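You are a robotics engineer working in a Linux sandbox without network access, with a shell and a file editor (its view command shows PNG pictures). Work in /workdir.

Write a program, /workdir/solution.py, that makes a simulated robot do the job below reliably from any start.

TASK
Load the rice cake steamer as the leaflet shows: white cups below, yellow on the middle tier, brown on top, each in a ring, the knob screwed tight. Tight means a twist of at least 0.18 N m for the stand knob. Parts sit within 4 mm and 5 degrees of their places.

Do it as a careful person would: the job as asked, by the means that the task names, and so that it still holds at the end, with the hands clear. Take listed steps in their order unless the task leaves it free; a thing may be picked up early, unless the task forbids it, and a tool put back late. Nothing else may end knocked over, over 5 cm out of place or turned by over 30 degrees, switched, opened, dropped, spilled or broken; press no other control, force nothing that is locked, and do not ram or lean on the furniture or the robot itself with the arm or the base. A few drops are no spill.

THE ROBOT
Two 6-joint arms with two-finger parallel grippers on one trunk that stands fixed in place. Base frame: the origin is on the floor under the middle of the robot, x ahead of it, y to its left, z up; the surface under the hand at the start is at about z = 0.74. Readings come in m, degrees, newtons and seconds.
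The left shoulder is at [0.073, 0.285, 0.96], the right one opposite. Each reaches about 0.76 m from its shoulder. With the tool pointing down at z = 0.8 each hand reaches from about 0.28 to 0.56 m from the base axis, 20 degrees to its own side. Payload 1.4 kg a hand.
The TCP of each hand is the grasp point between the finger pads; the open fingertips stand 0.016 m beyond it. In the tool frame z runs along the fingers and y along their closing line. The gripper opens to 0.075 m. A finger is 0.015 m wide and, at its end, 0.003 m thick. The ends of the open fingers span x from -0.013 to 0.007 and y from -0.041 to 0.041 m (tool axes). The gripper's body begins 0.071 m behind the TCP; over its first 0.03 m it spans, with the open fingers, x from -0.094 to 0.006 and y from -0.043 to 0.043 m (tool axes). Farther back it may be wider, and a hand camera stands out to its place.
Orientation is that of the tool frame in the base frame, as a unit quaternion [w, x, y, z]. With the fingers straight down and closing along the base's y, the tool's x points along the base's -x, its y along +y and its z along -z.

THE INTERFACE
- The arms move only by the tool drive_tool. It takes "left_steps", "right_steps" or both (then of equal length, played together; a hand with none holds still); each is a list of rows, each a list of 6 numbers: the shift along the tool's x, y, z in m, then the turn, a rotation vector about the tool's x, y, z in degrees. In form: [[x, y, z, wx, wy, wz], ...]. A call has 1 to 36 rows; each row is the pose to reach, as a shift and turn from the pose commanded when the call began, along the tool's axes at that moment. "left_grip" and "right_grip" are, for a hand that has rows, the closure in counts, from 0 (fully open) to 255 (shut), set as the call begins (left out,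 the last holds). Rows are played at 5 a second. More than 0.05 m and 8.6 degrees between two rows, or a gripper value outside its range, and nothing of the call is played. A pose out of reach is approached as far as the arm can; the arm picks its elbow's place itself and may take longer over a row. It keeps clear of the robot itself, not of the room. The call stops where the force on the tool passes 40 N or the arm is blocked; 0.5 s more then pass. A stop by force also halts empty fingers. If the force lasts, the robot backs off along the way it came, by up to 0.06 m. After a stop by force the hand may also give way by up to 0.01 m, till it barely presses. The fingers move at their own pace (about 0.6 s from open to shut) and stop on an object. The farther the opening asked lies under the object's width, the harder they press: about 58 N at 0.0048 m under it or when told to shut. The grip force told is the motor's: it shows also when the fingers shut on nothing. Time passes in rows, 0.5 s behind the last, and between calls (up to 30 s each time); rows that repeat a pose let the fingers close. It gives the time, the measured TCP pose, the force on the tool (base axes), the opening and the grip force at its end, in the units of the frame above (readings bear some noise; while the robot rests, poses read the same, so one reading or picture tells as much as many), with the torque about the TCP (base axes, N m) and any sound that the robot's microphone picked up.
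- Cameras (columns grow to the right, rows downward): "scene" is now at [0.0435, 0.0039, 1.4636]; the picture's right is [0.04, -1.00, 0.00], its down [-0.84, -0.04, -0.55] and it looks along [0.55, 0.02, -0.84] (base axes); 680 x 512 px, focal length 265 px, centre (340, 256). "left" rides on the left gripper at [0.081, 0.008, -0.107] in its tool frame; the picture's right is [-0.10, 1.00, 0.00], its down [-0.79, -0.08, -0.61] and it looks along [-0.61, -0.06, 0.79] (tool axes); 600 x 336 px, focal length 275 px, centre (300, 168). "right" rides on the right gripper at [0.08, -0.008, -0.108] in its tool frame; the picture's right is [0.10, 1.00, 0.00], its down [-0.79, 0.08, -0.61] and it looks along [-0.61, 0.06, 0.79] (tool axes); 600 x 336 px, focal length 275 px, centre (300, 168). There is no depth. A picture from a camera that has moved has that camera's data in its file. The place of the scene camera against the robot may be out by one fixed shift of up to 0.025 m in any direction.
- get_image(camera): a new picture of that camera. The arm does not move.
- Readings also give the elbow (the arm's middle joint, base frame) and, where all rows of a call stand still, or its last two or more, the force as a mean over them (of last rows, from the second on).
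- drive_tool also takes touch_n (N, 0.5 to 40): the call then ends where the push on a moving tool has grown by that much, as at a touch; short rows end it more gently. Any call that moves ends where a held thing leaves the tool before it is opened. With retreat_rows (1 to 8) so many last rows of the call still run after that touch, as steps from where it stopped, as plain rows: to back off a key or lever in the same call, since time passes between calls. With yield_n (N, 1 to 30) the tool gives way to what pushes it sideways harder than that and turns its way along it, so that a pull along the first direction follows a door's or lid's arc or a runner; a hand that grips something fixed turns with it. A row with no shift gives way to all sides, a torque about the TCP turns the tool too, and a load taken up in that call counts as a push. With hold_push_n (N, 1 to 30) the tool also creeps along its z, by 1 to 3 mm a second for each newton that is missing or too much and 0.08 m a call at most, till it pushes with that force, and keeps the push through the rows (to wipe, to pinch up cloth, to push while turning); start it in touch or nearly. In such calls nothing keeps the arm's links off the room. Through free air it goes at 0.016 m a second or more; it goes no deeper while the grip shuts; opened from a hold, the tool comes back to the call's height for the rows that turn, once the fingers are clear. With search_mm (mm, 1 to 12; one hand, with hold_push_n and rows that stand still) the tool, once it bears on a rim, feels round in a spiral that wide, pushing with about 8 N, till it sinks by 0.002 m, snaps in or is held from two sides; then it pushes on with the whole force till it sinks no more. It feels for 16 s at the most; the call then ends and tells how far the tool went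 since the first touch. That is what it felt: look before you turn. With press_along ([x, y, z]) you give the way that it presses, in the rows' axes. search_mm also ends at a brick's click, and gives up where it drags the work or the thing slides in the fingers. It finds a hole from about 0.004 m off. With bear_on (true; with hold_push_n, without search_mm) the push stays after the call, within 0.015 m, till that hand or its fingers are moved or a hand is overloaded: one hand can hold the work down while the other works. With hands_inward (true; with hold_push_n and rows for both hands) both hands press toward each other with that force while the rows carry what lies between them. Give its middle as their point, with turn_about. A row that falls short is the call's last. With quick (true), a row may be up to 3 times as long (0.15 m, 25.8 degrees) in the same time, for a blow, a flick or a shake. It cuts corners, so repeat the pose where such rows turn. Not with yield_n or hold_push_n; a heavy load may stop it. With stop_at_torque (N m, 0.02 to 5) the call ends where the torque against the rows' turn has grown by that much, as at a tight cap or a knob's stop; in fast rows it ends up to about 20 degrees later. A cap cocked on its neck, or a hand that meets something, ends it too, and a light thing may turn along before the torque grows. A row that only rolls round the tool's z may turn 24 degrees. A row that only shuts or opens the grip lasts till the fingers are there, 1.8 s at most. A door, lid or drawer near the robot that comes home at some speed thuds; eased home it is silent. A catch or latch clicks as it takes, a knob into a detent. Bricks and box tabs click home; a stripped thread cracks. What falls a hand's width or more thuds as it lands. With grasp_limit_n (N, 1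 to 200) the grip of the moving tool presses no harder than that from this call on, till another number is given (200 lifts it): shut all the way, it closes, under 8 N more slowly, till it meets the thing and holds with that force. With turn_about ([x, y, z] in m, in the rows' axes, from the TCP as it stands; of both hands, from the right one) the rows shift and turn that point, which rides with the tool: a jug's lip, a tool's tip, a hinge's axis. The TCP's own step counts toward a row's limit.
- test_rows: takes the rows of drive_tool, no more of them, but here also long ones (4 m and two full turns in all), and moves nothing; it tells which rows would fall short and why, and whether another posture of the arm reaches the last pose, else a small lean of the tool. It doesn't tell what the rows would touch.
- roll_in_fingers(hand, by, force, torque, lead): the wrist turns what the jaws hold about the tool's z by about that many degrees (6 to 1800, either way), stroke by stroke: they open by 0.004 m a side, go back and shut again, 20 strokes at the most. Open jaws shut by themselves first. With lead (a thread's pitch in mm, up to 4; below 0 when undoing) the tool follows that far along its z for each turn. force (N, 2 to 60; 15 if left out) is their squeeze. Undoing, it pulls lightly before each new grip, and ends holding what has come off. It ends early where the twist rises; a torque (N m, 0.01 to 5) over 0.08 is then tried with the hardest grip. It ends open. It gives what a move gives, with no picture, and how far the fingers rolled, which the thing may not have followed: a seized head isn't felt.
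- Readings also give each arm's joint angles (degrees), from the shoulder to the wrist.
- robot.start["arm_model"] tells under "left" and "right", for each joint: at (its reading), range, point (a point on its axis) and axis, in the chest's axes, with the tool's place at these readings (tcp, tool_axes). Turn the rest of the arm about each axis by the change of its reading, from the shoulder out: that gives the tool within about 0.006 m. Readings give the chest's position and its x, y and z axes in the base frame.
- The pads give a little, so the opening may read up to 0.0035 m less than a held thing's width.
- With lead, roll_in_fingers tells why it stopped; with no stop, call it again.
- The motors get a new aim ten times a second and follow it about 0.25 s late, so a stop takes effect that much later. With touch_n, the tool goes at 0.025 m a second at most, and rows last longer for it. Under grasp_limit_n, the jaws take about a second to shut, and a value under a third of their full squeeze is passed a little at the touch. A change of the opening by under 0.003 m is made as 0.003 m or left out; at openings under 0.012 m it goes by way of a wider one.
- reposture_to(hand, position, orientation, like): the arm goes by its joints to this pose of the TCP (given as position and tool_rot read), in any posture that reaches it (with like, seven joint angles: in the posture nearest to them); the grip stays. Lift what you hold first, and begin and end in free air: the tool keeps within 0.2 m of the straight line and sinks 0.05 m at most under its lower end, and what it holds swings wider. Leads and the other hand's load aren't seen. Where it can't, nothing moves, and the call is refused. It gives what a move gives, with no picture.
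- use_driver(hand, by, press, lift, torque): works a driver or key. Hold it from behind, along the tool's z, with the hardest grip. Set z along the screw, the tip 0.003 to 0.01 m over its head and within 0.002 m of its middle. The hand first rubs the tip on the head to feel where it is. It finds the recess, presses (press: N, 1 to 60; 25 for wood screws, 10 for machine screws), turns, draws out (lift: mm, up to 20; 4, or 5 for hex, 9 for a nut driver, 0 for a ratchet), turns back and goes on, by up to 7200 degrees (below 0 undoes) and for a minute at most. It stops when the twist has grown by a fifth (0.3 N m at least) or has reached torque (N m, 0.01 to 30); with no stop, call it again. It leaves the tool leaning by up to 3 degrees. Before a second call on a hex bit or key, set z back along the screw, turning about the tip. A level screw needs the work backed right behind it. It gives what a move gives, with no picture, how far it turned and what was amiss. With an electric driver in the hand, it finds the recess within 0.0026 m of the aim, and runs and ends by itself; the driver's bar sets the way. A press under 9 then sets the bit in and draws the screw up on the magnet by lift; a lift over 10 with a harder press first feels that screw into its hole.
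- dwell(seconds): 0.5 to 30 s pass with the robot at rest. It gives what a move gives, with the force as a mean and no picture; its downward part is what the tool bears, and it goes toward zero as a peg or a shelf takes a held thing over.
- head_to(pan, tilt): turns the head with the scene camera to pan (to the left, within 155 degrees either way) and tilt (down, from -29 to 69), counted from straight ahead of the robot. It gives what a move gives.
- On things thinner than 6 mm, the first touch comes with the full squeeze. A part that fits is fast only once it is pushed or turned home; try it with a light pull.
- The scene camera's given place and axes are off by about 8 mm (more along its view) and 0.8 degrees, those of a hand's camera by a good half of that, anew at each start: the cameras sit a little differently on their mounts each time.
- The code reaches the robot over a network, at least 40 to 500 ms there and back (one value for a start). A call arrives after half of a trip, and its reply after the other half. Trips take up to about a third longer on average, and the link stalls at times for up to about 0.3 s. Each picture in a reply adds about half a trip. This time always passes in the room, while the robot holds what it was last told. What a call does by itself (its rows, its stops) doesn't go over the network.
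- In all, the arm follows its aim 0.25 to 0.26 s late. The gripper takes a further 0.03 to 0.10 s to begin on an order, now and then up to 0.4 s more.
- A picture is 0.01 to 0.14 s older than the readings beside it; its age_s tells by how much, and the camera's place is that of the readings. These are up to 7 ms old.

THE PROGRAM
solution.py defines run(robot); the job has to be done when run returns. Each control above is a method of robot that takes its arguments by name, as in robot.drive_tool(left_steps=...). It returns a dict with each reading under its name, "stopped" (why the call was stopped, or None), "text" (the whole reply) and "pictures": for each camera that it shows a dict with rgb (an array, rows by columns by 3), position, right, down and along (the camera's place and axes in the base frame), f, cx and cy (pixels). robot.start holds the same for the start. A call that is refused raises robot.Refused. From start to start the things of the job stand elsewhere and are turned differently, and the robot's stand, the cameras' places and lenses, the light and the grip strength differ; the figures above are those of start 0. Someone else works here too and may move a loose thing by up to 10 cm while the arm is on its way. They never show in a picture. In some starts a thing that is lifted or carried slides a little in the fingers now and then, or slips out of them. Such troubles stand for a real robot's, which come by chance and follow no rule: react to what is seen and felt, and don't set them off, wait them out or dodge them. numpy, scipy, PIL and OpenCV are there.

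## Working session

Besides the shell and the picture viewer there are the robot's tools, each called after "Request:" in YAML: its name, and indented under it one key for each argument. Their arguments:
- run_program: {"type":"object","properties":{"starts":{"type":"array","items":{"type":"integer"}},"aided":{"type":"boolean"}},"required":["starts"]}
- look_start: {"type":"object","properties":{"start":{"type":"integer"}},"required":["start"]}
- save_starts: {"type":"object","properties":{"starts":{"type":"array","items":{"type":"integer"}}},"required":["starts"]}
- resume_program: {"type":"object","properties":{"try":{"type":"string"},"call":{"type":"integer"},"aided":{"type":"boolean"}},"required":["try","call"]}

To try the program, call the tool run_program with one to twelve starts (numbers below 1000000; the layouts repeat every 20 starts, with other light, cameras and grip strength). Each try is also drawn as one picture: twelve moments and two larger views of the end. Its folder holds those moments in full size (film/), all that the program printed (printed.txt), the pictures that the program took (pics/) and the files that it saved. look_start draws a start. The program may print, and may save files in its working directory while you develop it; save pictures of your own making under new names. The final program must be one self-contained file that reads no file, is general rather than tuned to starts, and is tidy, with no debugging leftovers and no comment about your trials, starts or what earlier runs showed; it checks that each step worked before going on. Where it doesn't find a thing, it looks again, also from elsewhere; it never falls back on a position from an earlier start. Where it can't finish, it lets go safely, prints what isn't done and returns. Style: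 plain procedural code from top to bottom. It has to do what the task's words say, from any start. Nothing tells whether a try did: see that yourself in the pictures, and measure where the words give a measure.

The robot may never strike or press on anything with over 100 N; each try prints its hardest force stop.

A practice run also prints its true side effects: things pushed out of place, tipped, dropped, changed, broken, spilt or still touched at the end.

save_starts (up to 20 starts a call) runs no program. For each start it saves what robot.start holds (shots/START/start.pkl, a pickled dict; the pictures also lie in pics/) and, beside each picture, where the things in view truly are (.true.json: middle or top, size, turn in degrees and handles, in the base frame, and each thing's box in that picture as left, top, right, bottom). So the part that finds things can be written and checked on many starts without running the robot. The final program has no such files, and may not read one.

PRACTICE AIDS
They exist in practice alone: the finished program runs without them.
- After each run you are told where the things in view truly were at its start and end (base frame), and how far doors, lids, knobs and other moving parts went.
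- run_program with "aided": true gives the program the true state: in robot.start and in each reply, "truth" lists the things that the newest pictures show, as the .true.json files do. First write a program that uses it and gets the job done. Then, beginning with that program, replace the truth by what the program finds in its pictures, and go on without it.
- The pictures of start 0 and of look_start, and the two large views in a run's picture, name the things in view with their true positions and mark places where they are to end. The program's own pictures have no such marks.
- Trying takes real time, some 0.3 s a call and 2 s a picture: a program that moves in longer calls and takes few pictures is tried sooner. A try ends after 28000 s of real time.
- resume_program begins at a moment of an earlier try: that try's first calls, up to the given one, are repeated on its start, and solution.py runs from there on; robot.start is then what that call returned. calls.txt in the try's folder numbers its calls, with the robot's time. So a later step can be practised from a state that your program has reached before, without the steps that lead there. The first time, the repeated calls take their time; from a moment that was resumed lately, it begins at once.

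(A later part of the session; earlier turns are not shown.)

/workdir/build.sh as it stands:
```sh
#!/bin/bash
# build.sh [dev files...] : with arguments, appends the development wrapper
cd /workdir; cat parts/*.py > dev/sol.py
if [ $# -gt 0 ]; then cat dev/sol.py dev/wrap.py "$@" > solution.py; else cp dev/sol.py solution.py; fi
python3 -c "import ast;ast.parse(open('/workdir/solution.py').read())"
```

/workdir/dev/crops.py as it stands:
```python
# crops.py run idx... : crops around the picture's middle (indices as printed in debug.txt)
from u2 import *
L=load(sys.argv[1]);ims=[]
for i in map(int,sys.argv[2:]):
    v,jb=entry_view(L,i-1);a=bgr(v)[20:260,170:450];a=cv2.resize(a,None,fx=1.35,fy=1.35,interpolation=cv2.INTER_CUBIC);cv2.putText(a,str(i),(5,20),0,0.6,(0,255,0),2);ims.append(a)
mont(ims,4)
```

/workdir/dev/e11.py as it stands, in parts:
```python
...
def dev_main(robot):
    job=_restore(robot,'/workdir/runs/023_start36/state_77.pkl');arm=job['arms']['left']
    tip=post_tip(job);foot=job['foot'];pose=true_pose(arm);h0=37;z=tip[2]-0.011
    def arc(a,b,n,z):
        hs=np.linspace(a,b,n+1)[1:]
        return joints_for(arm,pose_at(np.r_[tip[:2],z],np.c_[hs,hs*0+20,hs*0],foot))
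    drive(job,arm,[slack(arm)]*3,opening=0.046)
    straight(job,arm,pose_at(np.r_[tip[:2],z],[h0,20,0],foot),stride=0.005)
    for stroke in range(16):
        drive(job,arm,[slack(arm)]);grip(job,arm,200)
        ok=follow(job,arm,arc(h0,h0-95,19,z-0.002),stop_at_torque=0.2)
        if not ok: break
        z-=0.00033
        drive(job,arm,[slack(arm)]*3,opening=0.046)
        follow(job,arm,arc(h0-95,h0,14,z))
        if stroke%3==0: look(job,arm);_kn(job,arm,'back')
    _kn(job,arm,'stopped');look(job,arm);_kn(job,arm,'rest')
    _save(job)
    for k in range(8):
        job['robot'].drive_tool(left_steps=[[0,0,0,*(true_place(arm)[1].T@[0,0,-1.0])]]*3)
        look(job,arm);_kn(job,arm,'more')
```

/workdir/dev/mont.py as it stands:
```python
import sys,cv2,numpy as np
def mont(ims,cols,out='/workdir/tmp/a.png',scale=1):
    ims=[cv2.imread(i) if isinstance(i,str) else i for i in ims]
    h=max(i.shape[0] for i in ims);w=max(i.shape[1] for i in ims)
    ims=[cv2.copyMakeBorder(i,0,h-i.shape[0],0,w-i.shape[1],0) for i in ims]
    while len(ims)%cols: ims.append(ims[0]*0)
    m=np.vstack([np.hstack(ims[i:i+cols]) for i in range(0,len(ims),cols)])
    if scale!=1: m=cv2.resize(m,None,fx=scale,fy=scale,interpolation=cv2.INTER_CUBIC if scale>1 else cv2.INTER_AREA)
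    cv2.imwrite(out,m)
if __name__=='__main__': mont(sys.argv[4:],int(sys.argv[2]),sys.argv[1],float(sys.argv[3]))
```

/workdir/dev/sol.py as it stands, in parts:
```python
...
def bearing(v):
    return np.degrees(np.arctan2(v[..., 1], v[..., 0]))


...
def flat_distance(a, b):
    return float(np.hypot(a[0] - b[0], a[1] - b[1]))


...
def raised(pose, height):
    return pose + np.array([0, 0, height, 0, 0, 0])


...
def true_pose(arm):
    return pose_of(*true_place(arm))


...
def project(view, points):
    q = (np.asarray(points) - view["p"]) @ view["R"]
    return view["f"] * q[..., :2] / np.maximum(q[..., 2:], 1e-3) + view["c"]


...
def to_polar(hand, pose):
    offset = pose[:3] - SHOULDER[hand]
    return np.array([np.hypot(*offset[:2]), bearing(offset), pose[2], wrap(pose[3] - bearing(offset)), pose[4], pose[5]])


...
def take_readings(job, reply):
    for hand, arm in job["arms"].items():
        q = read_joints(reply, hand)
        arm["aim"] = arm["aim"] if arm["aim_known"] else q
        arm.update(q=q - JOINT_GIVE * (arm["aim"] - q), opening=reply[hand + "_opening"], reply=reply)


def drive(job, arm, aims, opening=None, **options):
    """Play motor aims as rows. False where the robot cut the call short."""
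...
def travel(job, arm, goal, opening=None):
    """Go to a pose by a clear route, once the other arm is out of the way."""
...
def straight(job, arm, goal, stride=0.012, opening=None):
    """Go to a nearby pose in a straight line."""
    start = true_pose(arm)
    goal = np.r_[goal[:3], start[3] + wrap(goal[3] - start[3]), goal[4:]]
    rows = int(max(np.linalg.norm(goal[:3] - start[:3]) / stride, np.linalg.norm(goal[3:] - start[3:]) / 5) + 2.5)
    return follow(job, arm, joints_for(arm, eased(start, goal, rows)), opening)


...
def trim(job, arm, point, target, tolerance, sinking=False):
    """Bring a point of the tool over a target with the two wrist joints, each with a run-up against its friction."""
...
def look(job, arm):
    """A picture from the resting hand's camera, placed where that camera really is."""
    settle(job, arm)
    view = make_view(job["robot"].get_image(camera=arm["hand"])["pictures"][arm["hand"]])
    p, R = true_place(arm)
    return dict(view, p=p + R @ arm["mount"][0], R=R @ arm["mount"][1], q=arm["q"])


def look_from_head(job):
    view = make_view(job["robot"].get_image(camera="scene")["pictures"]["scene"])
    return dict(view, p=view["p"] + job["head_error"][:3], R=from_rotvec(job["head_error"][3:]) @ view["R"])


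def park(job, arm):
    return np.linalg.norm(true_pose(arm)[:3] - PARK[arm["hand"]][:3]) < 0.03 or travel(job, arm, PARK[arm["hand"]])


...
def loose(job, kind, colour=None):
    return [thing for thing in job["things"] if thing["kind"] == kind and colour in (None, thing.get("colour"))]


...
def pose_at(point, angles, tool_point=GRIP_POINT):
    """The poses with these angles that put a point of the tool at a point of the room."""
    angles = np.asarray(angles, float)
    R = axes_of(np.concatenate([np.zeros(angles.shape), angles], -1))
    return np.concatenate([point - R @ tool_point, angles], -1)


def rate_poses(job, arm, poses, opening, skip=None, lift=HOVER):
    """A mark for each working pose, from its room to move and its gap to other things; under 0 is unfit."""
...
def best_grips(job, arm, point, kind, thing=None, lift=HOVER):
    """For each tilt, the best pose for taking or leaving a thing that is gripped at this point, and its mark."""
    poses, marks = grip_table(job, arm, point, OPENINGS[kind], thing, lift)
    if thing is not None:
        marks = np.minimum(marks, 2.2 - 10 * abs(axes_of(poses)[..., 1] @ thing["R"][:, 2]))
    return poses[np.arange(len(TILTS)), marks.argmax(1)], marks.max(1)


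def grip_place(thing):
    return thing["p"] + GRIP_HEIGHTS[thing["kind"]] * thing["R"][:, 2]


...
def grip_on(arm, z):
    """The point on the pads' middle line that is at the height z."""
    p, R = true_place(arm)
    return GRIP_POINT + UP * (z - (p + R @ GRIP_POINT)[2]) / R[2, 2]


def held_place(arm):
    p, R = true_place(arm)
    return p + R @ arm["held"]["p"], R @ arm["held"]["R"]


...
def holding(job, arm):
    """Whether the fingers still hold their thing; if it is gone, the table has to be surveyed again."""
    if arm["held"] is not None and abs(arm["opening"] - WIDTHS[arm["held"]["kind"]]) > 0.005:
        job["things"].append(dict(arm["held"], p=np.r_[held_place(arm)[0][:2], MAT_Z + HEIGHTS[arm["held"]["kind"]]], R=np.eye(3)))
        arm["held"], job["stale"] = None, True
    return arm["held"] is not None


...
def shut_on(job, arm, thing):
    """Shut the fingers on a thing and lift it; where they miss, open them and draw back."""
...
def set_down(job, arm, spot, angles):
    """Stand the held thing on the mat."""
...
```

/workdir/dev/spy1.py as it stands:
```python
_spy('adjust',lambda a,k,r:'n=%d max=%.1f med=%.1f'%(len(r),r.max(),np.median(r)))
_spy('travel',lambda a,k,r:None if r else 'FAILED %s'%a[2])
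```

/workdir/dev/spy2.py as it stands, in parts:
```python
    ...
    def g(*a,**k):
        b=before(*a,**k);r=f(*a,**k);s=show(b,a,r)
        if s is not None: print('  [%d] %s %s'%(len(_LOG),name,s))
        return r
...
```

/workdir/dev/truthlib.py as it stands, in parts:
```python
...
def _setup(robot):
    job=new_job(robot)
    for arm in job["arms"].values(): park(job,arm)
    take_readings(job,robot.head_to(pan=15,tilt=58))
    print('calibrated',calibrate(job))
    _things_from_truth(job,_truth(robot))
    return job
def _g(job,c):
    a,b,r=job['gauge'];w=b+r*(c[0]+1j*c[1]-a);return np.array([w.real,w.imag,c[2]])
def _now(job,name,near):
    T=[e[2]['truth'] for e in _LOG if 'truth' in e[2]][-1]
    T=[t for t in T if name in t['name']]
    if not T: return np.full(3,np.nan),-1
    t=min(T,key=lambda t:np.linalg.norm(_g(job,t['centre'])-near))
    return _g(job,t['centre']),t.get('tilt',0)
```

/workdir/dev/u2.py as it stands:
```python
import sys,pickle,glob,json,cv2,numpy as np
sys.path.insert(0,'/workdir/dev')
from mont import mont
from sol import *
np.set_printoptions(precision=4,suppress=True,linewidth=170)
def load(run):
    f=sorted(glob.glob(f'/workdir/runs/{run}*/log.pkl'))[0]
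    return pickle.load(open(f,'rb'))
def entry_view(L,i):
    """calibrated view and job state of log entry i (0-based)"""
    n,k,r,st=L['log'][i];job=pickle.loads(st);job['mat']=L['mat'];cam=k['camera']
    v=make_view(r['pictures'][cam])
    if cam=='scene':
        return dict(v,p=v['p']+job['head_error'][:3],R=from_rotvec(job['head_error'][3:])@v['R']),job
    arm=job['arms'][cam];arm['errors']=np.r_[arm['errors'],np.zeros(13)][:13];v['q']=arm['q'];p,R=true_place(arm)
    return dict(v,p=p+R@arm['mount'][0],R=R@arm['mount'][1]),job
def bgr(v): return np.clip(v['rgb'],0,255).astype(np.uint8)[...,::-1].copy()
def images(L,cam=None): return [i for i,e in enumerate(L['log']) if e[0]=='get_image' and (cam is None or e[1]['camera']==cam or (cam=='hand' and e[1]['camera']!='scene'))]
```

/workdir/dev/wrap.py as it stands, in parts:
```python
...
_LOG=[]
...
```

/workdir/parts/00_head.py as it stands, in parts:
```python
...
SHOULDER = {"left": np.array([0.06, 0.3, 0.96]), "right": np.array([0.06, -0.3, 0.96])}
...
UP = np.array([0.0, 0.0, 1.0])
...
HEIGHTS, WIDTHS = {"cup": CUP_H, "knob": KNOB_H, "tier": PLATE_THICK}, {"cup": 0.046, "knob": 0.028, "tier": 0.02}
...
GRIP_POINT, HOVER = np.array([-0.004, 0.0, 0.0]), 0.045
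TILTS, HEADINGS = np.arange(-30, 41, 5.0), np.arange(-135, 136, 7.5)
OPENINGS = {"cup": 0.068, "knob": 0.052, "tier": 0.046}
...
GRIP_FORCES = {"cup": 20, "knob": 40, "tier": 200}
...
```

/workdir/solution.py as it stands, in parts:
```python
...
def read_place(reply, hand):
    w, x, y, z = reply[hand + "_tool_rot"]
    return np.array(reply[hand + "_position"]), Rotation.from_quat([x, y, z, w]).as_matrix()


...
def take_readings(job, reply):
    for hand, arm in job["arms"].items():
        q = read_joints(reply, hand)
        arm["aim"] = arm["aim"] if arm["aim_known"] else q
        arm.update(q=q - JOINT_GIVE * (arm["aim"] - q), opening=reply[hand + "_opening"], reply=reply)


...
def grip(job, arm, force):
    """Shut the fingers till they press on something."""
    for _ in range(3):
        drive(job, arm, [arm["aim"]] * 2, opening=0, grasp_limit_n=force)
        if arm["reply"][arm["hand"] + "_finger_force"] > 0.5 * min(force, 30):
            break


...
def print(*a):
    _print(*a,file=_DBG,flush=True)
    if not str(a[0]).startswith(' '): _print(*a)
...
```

```bash
cd /workdir/dev; ls -l --time-style=full-iso ../runs/026_start36/solution.py ../runs/026_start36/film.png | cut -c30-; cat > tr.py <<'E'
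# tr.py run from to : per call, what moved
from u2 import *
L=load(sys.argv[1]);last={}
for i,(n,k,r,st) in enumerate(L['log']):
    T={(t['name'],tuple(t['centre']),t.get('tilt',0)) for t in r.get('truth',[])}
    new=[t for t in T if t not in last and not any(t[0]==u[0] and np.linalg.norm(np.subtract(t[1],u[1]))<0.0018 and abs(t[2]-u[2])<2 for u in last)]
    last=dict.fromkeys([u for u in last if not any(u[0]==t[0] and np.linalg.norm(np.subtract(t[1],u[1]))<0.02 for t in new)]+new)
    if int(sys.argv[2])<=i+1<=int(sys.argv[3]) and n!='dwell' and (new or len(sys.argv)>4):
        h='left' if 'left_steps' in k or k.get('hand')=='left' else 'right'
        print(i+1,n[:5],h[0],len(k.get(h+'_steps',[])),r.get('time_s'),r.get(h+'_position'),r.get(h+'_opening'),r.get(h+'_finger_force'),[(t[0].replace(' batter cup',''),t[1],t[2]) for t in new],[l for l in r['text'].split('\n') if 'heard' in l or 'stopped' in l][:1])
E
python3 tr.py 026 50 57 all | cut -c1-260; python3 tr.py 026 58 442| cut -c1-200;  python3 tr.py 026 443 452 all| cut -c1-260; python3 tr.py 026 453 700| cut -c1-200
```

```text
159 1970-01-01 00:00:00.000000000 +0000 ../runs/026_start36/film.png
025 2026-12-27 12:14:02.365592676 +0000 ../runs/026_start36/solution.py
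50 get_i r 0 None None None None [] []
51 drive l 1 102.4 [0.3873, -0.0689, 0.7888] 0.0681 0.0 [] []
52 drive l 2 104.9 [0.3873, -0.069, 0.7888] 0.0463 16.4 [] []
53 drive l 8 107.3 [0.3885, -0.0675, 0.8293] 0.0463 16.1 [('white', (0.398, -0.05, 0.803), 1)] []
54 drive l 14 109.9 [0.4731, -0.0122, 0.8447] 0.0255 0.0 [('white', (0.411, -0.062, 0.771), 79)] ['stopped in row 5 (left hand): the held thing left the tool; the commanded pose is now the measured one']
55 repos l 0 110.8 [0.4731, -0.0121, 0.8447] 0.0107 0.1 [] []
56 drive l 21 115.9 [0.2016, 0.507, 0.9801] 0.0 20.3 [] []
57 drive l 9 118.4 [0.0705, 0.5401, 0.9992] 0.0 20.9 [] []
443 get_i r 0 None None None None [] []
444 drive l 5 1098.5 [0.3837, -0.2289, 0.7974] 0.0676 0.0 [] []
445 drive l 5 1100.3 [0.3856, -0.2319, 0.8001] 0.0676 0.1 [] []
446 drive l 1 1101.2 [0.3846, -0.2323, 0.7999] 0.0676 0.0 [] []
447 drive l 2 1103.7 [0.3849, -0.2321, 0.7999] 0.0463 17.6 [] []
448 drive l 8 1106.1 [0.3869, -0.2307, 0.8415] 0.0463 17.2 [('white', (0.399, -0.21, 0.804), 0)] []
449 drive l 21 1109.9 [0.393, -0.0841, 0.849] 0.0169 0.0 [('white', (0.406, -0.126, 0.792), 0)] ['stopped in row 8 (left hand): the held thing left the tool; the commanded pose is now the measured one']
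450 repos l 0 1110.8 [0.3929, -0.0842, 0.8489] 0.0 26.8 [] []
451 drive l 23 1116.3 [0.1861, 0.5509, 0.9884] 0.0 26.3 [] []
452 drive l 8 1118.7 [0.07, 0.5438, 1.0041] 0.0 27.1 [] []
674 drive l 9 1670.4 [0.385, -0.1493, 0.7864] 0.0681 0.1 [('white', (0.397, -0.137, 0.798), 79)] []
679 drive l 2 1677.4 [0.3869, -0.1539, 0.7871] 0.046 16.7 [('white', (0.398, -0.134, 0.798), 79)] []
680 drive l 8 1679.8 [0.3878, -0.152, 0.833] 0.046 16.7 [('white', (0.397, -0.133, 0.843), 79), ('brown', (0.398, -0.129, 0.809), 0)] []
681 drive l 13 1683.1 [0.5432, 0.0511, 0.8334] 0.046 16.6 [('white', (0.544, 0.061, 0.845), 80), ('brown', (0.544, 0.066, 0.811), 2)] []
686 drive l 6 1689.3 [0.5461, 0.0447, 0.8528] 0.046 16.5 [('brown', (0.548, 0.061, 0.83), 1), ('white', (0.547, 0.057, 0.864), 80)] []
689 drive l 14 1694.6 [0.4189, -0.0183, 0.8282] 0.046 16.2 [('white', (0.444, -0.012, 0.859), 76), ('brown', (0.444, -0.011, 0.824), 3)] []
690 drive l 7 1696.7 [0.417, -0.0185, 0.7897] 0.046 16.5 [('white', (0.428, 0.0, 0.805), 78), ('brown', (0.427, 0.003, 0.77), 1)] []
691 drive l 7 1698.8 [0.4159, -0.0157, 0.7829] 0.046 16.4 [('brown', (0.425, 0.005, 0.764), 2), ('white', (0.427, 0.002, 0.799), 79)] []
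692 drive l 4 1700.4 [0.4161, -0.0151, 0.7824] 0.0679 0.0 [('brown', (0.425, 0.005, 0.764), 0), ('white', (0.42, 0.002, 0.799), 79)] []
694 drive l 15 1707.1 [0.3806, -0.1025, 0.8292] 0.0679 0.0 [('white', (0.465, -0.093, 0.77), 79), ('white', (0.263, 0.104, 0.031), 125)] ['heard: thud']
695 drive l 7 1709.2 [0.3714, -0.1187, 0.8299] 0.0679 0.1 [('white', (0.373, 0.059, 0.021), 79)] []
697 get_i r 0 None None None None [('white', (0.297, 0.012, 0.021), 79)] []
698 drive l 17 1715.9 [0.3801, 0.3639, 0.9394] 0.0679 0.0 [('white', (0.274, 0.012, 0.021), 79)] []
```

View /workdir/runs/026_start36/film.png

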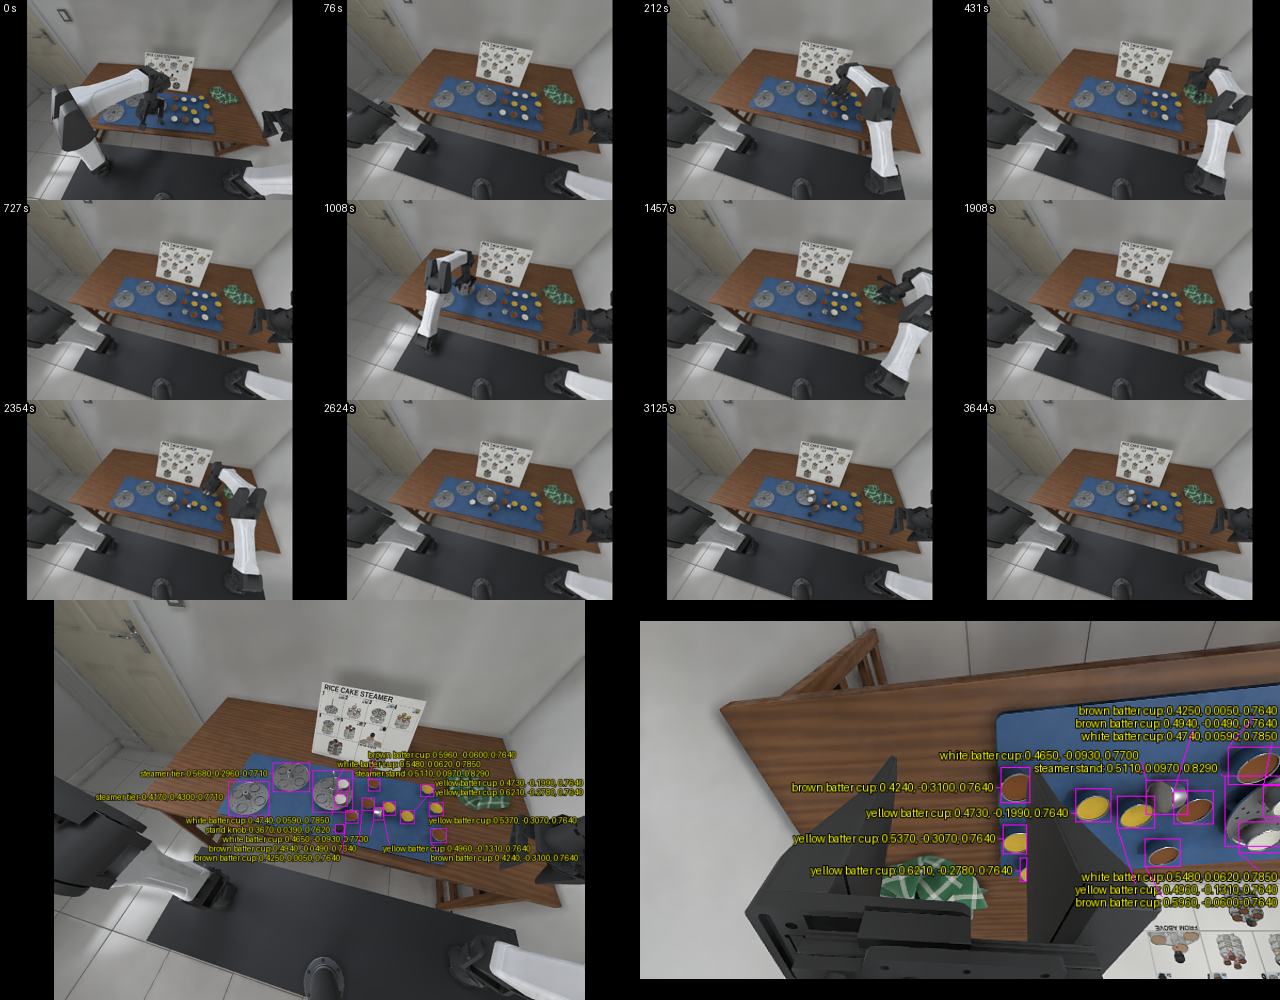

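```bash
cd /workdir/dev; cat > t30.py <<'E'
from u2 import *
L=load('026');ims=[]
for i in images(L):
    if i>690 and i<900: continue
    v,job=entry_view(L,i)
    T=[t for t in L['log'][i][2]['truth'] if 'cup' in t['name'] and 60<t['tilt']<100 and t['centre'][2]>0.7]
    for t in T:
        P=np.array(t['centre']);u=project(v,P);d=np.linalg.norm(v['p']-P);w=int(v['f']*0.06/d);H,W=v['rgb'].shape[:2]
        if w<u[0]<W-w and w<u[1]<H-w and (d<0.36 or 'q' not in v):
            x,y=u.astype(int);a=cv2.resize(bgr(v)[y-w:y+w,x-w:x+w],(170,170),interpolation=cv2.INTER_CUBIC);cv2.putText(a,'%d %.2f'%(i+1,d),(3,14),0,0.45,(0,255,0),1);ims.append(a)
            if len(ims)==1: print(t)
print(len(ims));mont(ims[::max(1,len(ims)//28)][:28],7)
E
python3 t30.py; cp ../tmp/a.png ../tmp/b.png; python3 crops.py 026 443 673 941 999 1006 1010 992 951
```

```text
{'name': 'white batter cup', 'centre': [0.411, -0.062, 0.771], 'size': [0.048, 0.048, 0.028], 'yaw': 117.0, 'tilt': 79, 'foot_top_z': [0.735, 0.806]}
56
```

View /workdir/tmp/b.png

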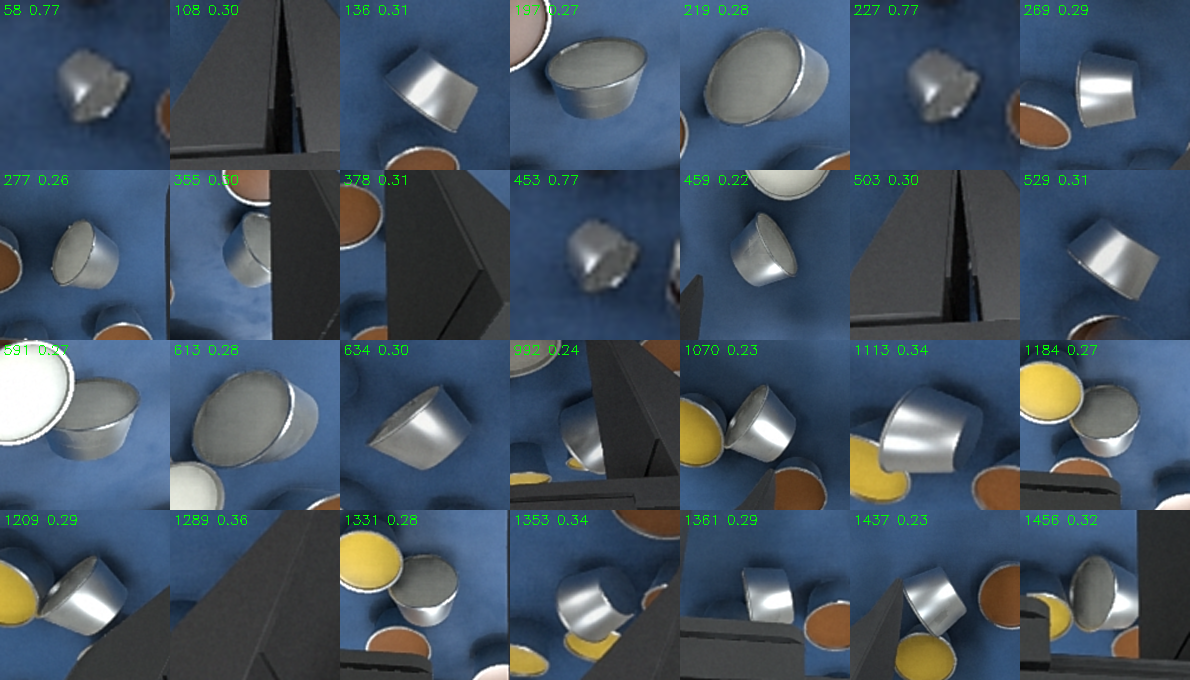

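View /workdir/tmp/a.png

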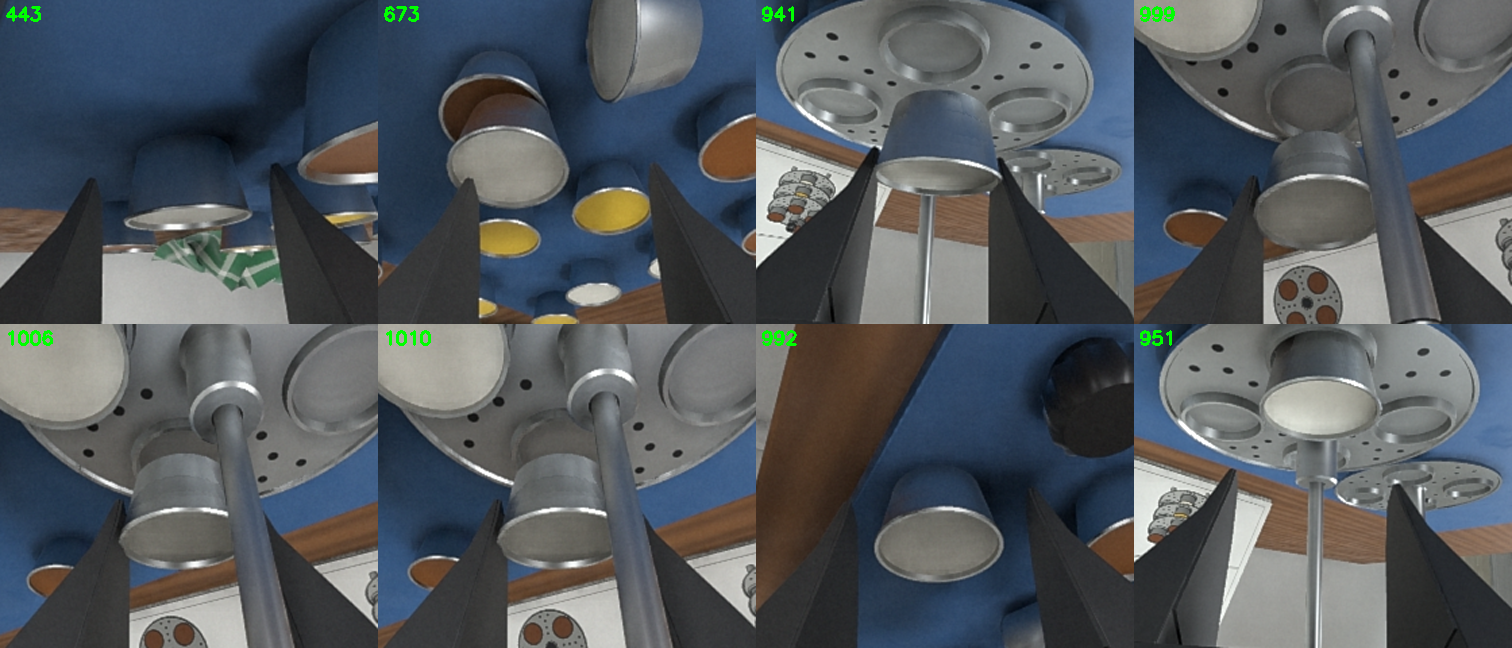

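```bash
cd /workdir; cat > dev/e13.py <<'E'
def _all(): return [e[2]['truth'] for e in _LOG if 'truth' in e[2]][-1]
def dev_main(robot):
    job=_setup(robot);rng=np.random.default_rng(int(abs(job['top']['p'][0])*1e6));job['stale']=False;out=[]
    for k in range(13):
        kind='knob' if k==6 else 'tier' if k in (4,9) else 'cup'
        force=200 if kind!='cup' else (20,200)[rng.integers(2)];GRIP_FORCES[kind]=force
        opts=[]
        for t in loose(job,kind):
            if t.get('tilt',0)>5: continue
            for arm in job['arms'].values():
                P,M=best_grips(job,arm,grip_place(t),kind,t);M=M*(TILTS>=0)*(TILTS<=25)
                if M.max()>0.6: opts.append((t.get('n',0)+rng.random(),arm,t,P[M.argmax(),3:]))
        if not opts: continue
        _,arm,t,ang=min(opts,key=lambda o:o[0]);t['n']=t.get('n',0)+1
        if not travel(job,arm,raised(pose_at(grip_place(t),ang),HOVER),opening=OPENINGS[kind]): continue
        look(job,arm);c,tl=_now(job,kind,t['p']);t['p'][:2]=c[:2]
        if tl>5 or rate_poses(job,arm,pose_at(grip_place(t),ang)[None],OPENINGS[kind],t)[0]<0: continue
        pose=pose_at(grip_place(t),ang);straight(job,arm,pose);trim(job,arm,grip_on(arm,grip_place(t)[2]),grip_place(t),0.003)
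        spot=t['p']-UP*HEIGHTS[kind];n0=len(_LOG);t0=arm['reply']['time_s'];c0=c
        ok=shut_on(job,arm,t)
        if ok:
            mid=np.array([0.36,0.3 if kind=='tier' else 0.05]) if arm['hand']=='left' else np.array([0.36,-0.1])
            z=0.95 if kind!='cup' else rng.choice([0.84,0.88,0.92])
            pol=to_polar(arm['hand'],pose);g=np.r_[job['top']['p'][:2]+0.6*(mid-job['top']['p'][:2]),z,0,0,0]
            if flat_distance(g,job['top']['p'])<0.17: g[2]=max(z,0.96)
            g[3:]=[bearing(g[:3]-SHOULDER[arm['hand']])+np.clip(pol[3],-40,40),ang[1],0]
            travel(job,arm,g)
            for _ in range(3):
                if holding(job,arm): drive(job,arm,[arm['aim']]*10)
            if holding(job,arm):
                own=held_place(arm)[0]-UP*{'cup':0.014,'knob':0.0125,'tier':-0.018}[kind];c,tl=_now(job,kind,own)
                slid='%s/%d'%((1000*(c-own)).round().astype(int),tl) if np.linalg.norm(c-own)>0.004 or tl>4 else ''
                ok=set_down(job,arm,spot,ang)
            else: ok=False
        if ok: out.append('%s%d%s'%(kind[0],force//20,slid));continue
        for e in _LOG[n0:]:
            if 'left the tool' in e[2]['text']: break
        take_readings(job,robot.dwell(seconds=2));here=true_pose(arm)
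        arm['held']=None;job['things']=job['things'][:-1] if job['stale'] else job['things'];job['stale']=False
        drive(job,arm,[arm['aim']],opening=0.075);job['clutter']=[(0.4,0,1,0.82)];park(job,arm);job['clutter']=[];look_from_head(job)
        T=[u for u in _all() if kind in u['name'] and all(flat_distance(_g(job,u['centre']),o['p'])>0.01 or abs(u['tilt']-o.get('tilt',0))>5 for o in loose(job,kind))]
        out.append('SLIP %s%d t=%.1f from %s hand %s -> %s'%(kind[0],force//20,e[2]['time_s']-t0,c0.round(2)[:2],here[:3].round(2),[(u['centre'],u['tilt']) for u in T]))
        job['clutter']=[(*u['centre'][:2],0.035 if kind!='tier' else 0.085,u['centre'][2]+0.03) for u in T]
    print(' '+' | '.join(out))
E
./build.sh dev/spy1.py dev/spy2.py dev/truthlib.py dev/e13.py
```

```text
(no output)
```

Request:
run_program:
  starts: [36]
  aided: true

```text
start 36: the program ran to its end; ended at 580 s after 258 calls; force stops 0; side effects: none; picture: runs/027_start36/film.png
truly, at the start (base frame, m): steamer stand middle [0.514, 0.096, 0.829], turned -90.0 degrees; white batter cup middle [0.4, -0.21, 0.764], turned 90.0 degrees; white batter cup middle [0.399, -0.05, 0.764], turned 90.0 degrees; white batter cup middle [0.59, -0.129, 0.764], turned 90.0 degrees; white batter cup middle [0.59, -0.209, 0.764], turned 90.0 degrees; steamer tier middle [0.568, 0.296, 0.771], turned -70.0 degrees; yellow batter cup middle [0.621, -0.278, 0.764], turned 77.0 degrees; yellow batter cup middle [0.537, -0.307, 0.764], turned 8.0 degrees; yellow batter cup middle [0.495, -0.129, 0.764], turned 90.0 degrees; yellow batter cup middle [0.473, -0.199, 0.764], turned -127.0 degrees; steamer tier middle [0.417, 0.43, 0.771], turned -50.0 degrees; brown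 batter cup middle [0.424, -0.31, 0.764], turned -169.0 degrees; brown batter cup middle [0.494, -0.049, 0.764], turned 90.0 degrees; brown batter cup middle [0.596, -0.06, 0.764], turned -73.0 degrees; brown batter cup middle [0.4, -0.13, 0.764], turned 90.0 degrees; stand knob middle [0.367, 0.039, 0.762], turned -167.0 degrees
truly, at the end (base frame, m): steamer stand middle [0.514, 0.096, 0.829], turned -90.0 degrees; white batter cup middle [0.4, -0.21, 0.764], turned 90.0 degrees; white batter cup middle [0.398, -0.048, 0.764], turned 91.0 degrees; white batter cup middle [0.586, -0.128, 0.764], turned 90.0 degrees; white batter cup middle [0.587, -0.205, 0.764], turned 91.0 degrees; steamer tier middle [0.565, 0.296, 0.771], turned -70.0 degrees; yellow batter cup middle [0.62, -0.271, 0.764], turned 78.0 degrees; yellow batter cup middle [0.533, -0.3, 0.764], turned 9.0 degrees; yellow batter cup middle [0.491, -0.126, 0.764], turned 91.0 degrees; yellow batter cup middle [0.467, -0.197, 0.764], turned -127.0 degrees; steamer tier middle [0.414, 0.429, 0.771], turned -51.0 degrees; brown batter cup middle [0.419, -0.306, 0.764], turned -171.0 degrees; brown batter cup middle [0.491, -0.05, 0.764], turned 89.0 degrees; brown batter cup middle [0.596, -0.06, 0.764], turned -73.0 degrees; brown batter cup middle [0.397, -0.133, 0.764], turned 90.0 degrees; stand knob middle [0.365, 0.038, 0.762], turned -166.0 degrees
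calibrated True
gauge rot 0.33 shift (-0.3+1.4j) resid [0.4 0.1 0.4]
```

```bash
cd /workdir; tail -1 runs/027*/debug.txt
```

```text
 c10 | c10[-2  0  0]/5 | c10 | c1 | t10[ 6 -1  0]/0 | c10[ 4 -4  0]/0 | k10 | c1 | c1 | t10[ 4  0 -3]/1 | c1[-4 -3 -1]/1 | c10 | c1[-2 -4 -2]/0
```

```bash
cd /workdir; ls; ls parts dev runs; wc -l parts/*.py; cat build.sh
```

```text
build.sh
dev
parts
pics
runs
shots
solution.py
start0
tmp
dev:
crops.py
e1.py
e10.py
e11.py
e12.py
e13.py
e2.py
e3.py
e4.py
e5.py
e6.py
e7.py
e8.py
e9.py
ed.py
explib.py
explore_all.py
fitpat.py
kin.py
kin2.py
layouts.py
mont.py
sol.py
spy1.py
spy2.py
t1.py
t10.py
t11.py
t12.py
t13.py
t14.py
t15.py
t16.py
t17.py
t18.py
t19.py
t2.py
t20.py
t21.py
t22.py
t23.py
t24.py
t25.py
t26.py
t27.py
t28.py
t29.py
t3.py
t30.py
t4.py
t5.py
t6.py
t7.py
t8.py
t9.py
tr.py
truthlib.py
u2.py
util.py
vis0.py
wrap.py

parts:
00_head.py
10_kin.py
20_cam.py
25_rims.py
30_space.py
40_move.py
50_calib.py
55_find.py
60_plan.py
70_cups.py
75_tiers.py
80_knob.py
90_run.py

runs:
002_start1
003_start2
004_start2
005_start2
006_start0
006_start1
006_start2
006_start3
007_start0
008_start1
009_start1
010_start1
011_start2
012_start22
012_start23
012_start25
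012_start26
012_start28
012_start30
012_start32
012_start33
012_start34
012_start35
012_start36
012_start39
013_start35
014_start22
014_start28
014_start35
015_start35
016_start22
017_start22
018_start22
019_start22
020_start22
021_start22
022_start36
023_start36
024_start36
025_start36
026_start36
027_start36
   62 parts/00_head.py
  115 parts/10_kin.py
  181 parts/20_cam.py
   70 parts/25_rims.py
  164 parts/30_space.py
  216 parts/40_move.py
  175 parts/50_calib.py
  184 parts/55_find.py
   91 parts/60_plan.py
  262 parts/70_cups.py
   96 parts/75_tiers.py
  101 parts/80_knob.py
   32 parts/90_run.py
 1749 total
#!/bin/bash
# build.sh [dev files...] : with arguments, appends the development wrapper
cd /workdir; cat parts/*.py > dev/sol.py
if [ $# -gt 0 ]; then cat dev/sol.py dev/wrap.py "$@" > solution.py; else cp dev/sol.py solution.py; fi
python3 -c "import ast;ast.parse(open('/workdir/solution.py').read())"
```

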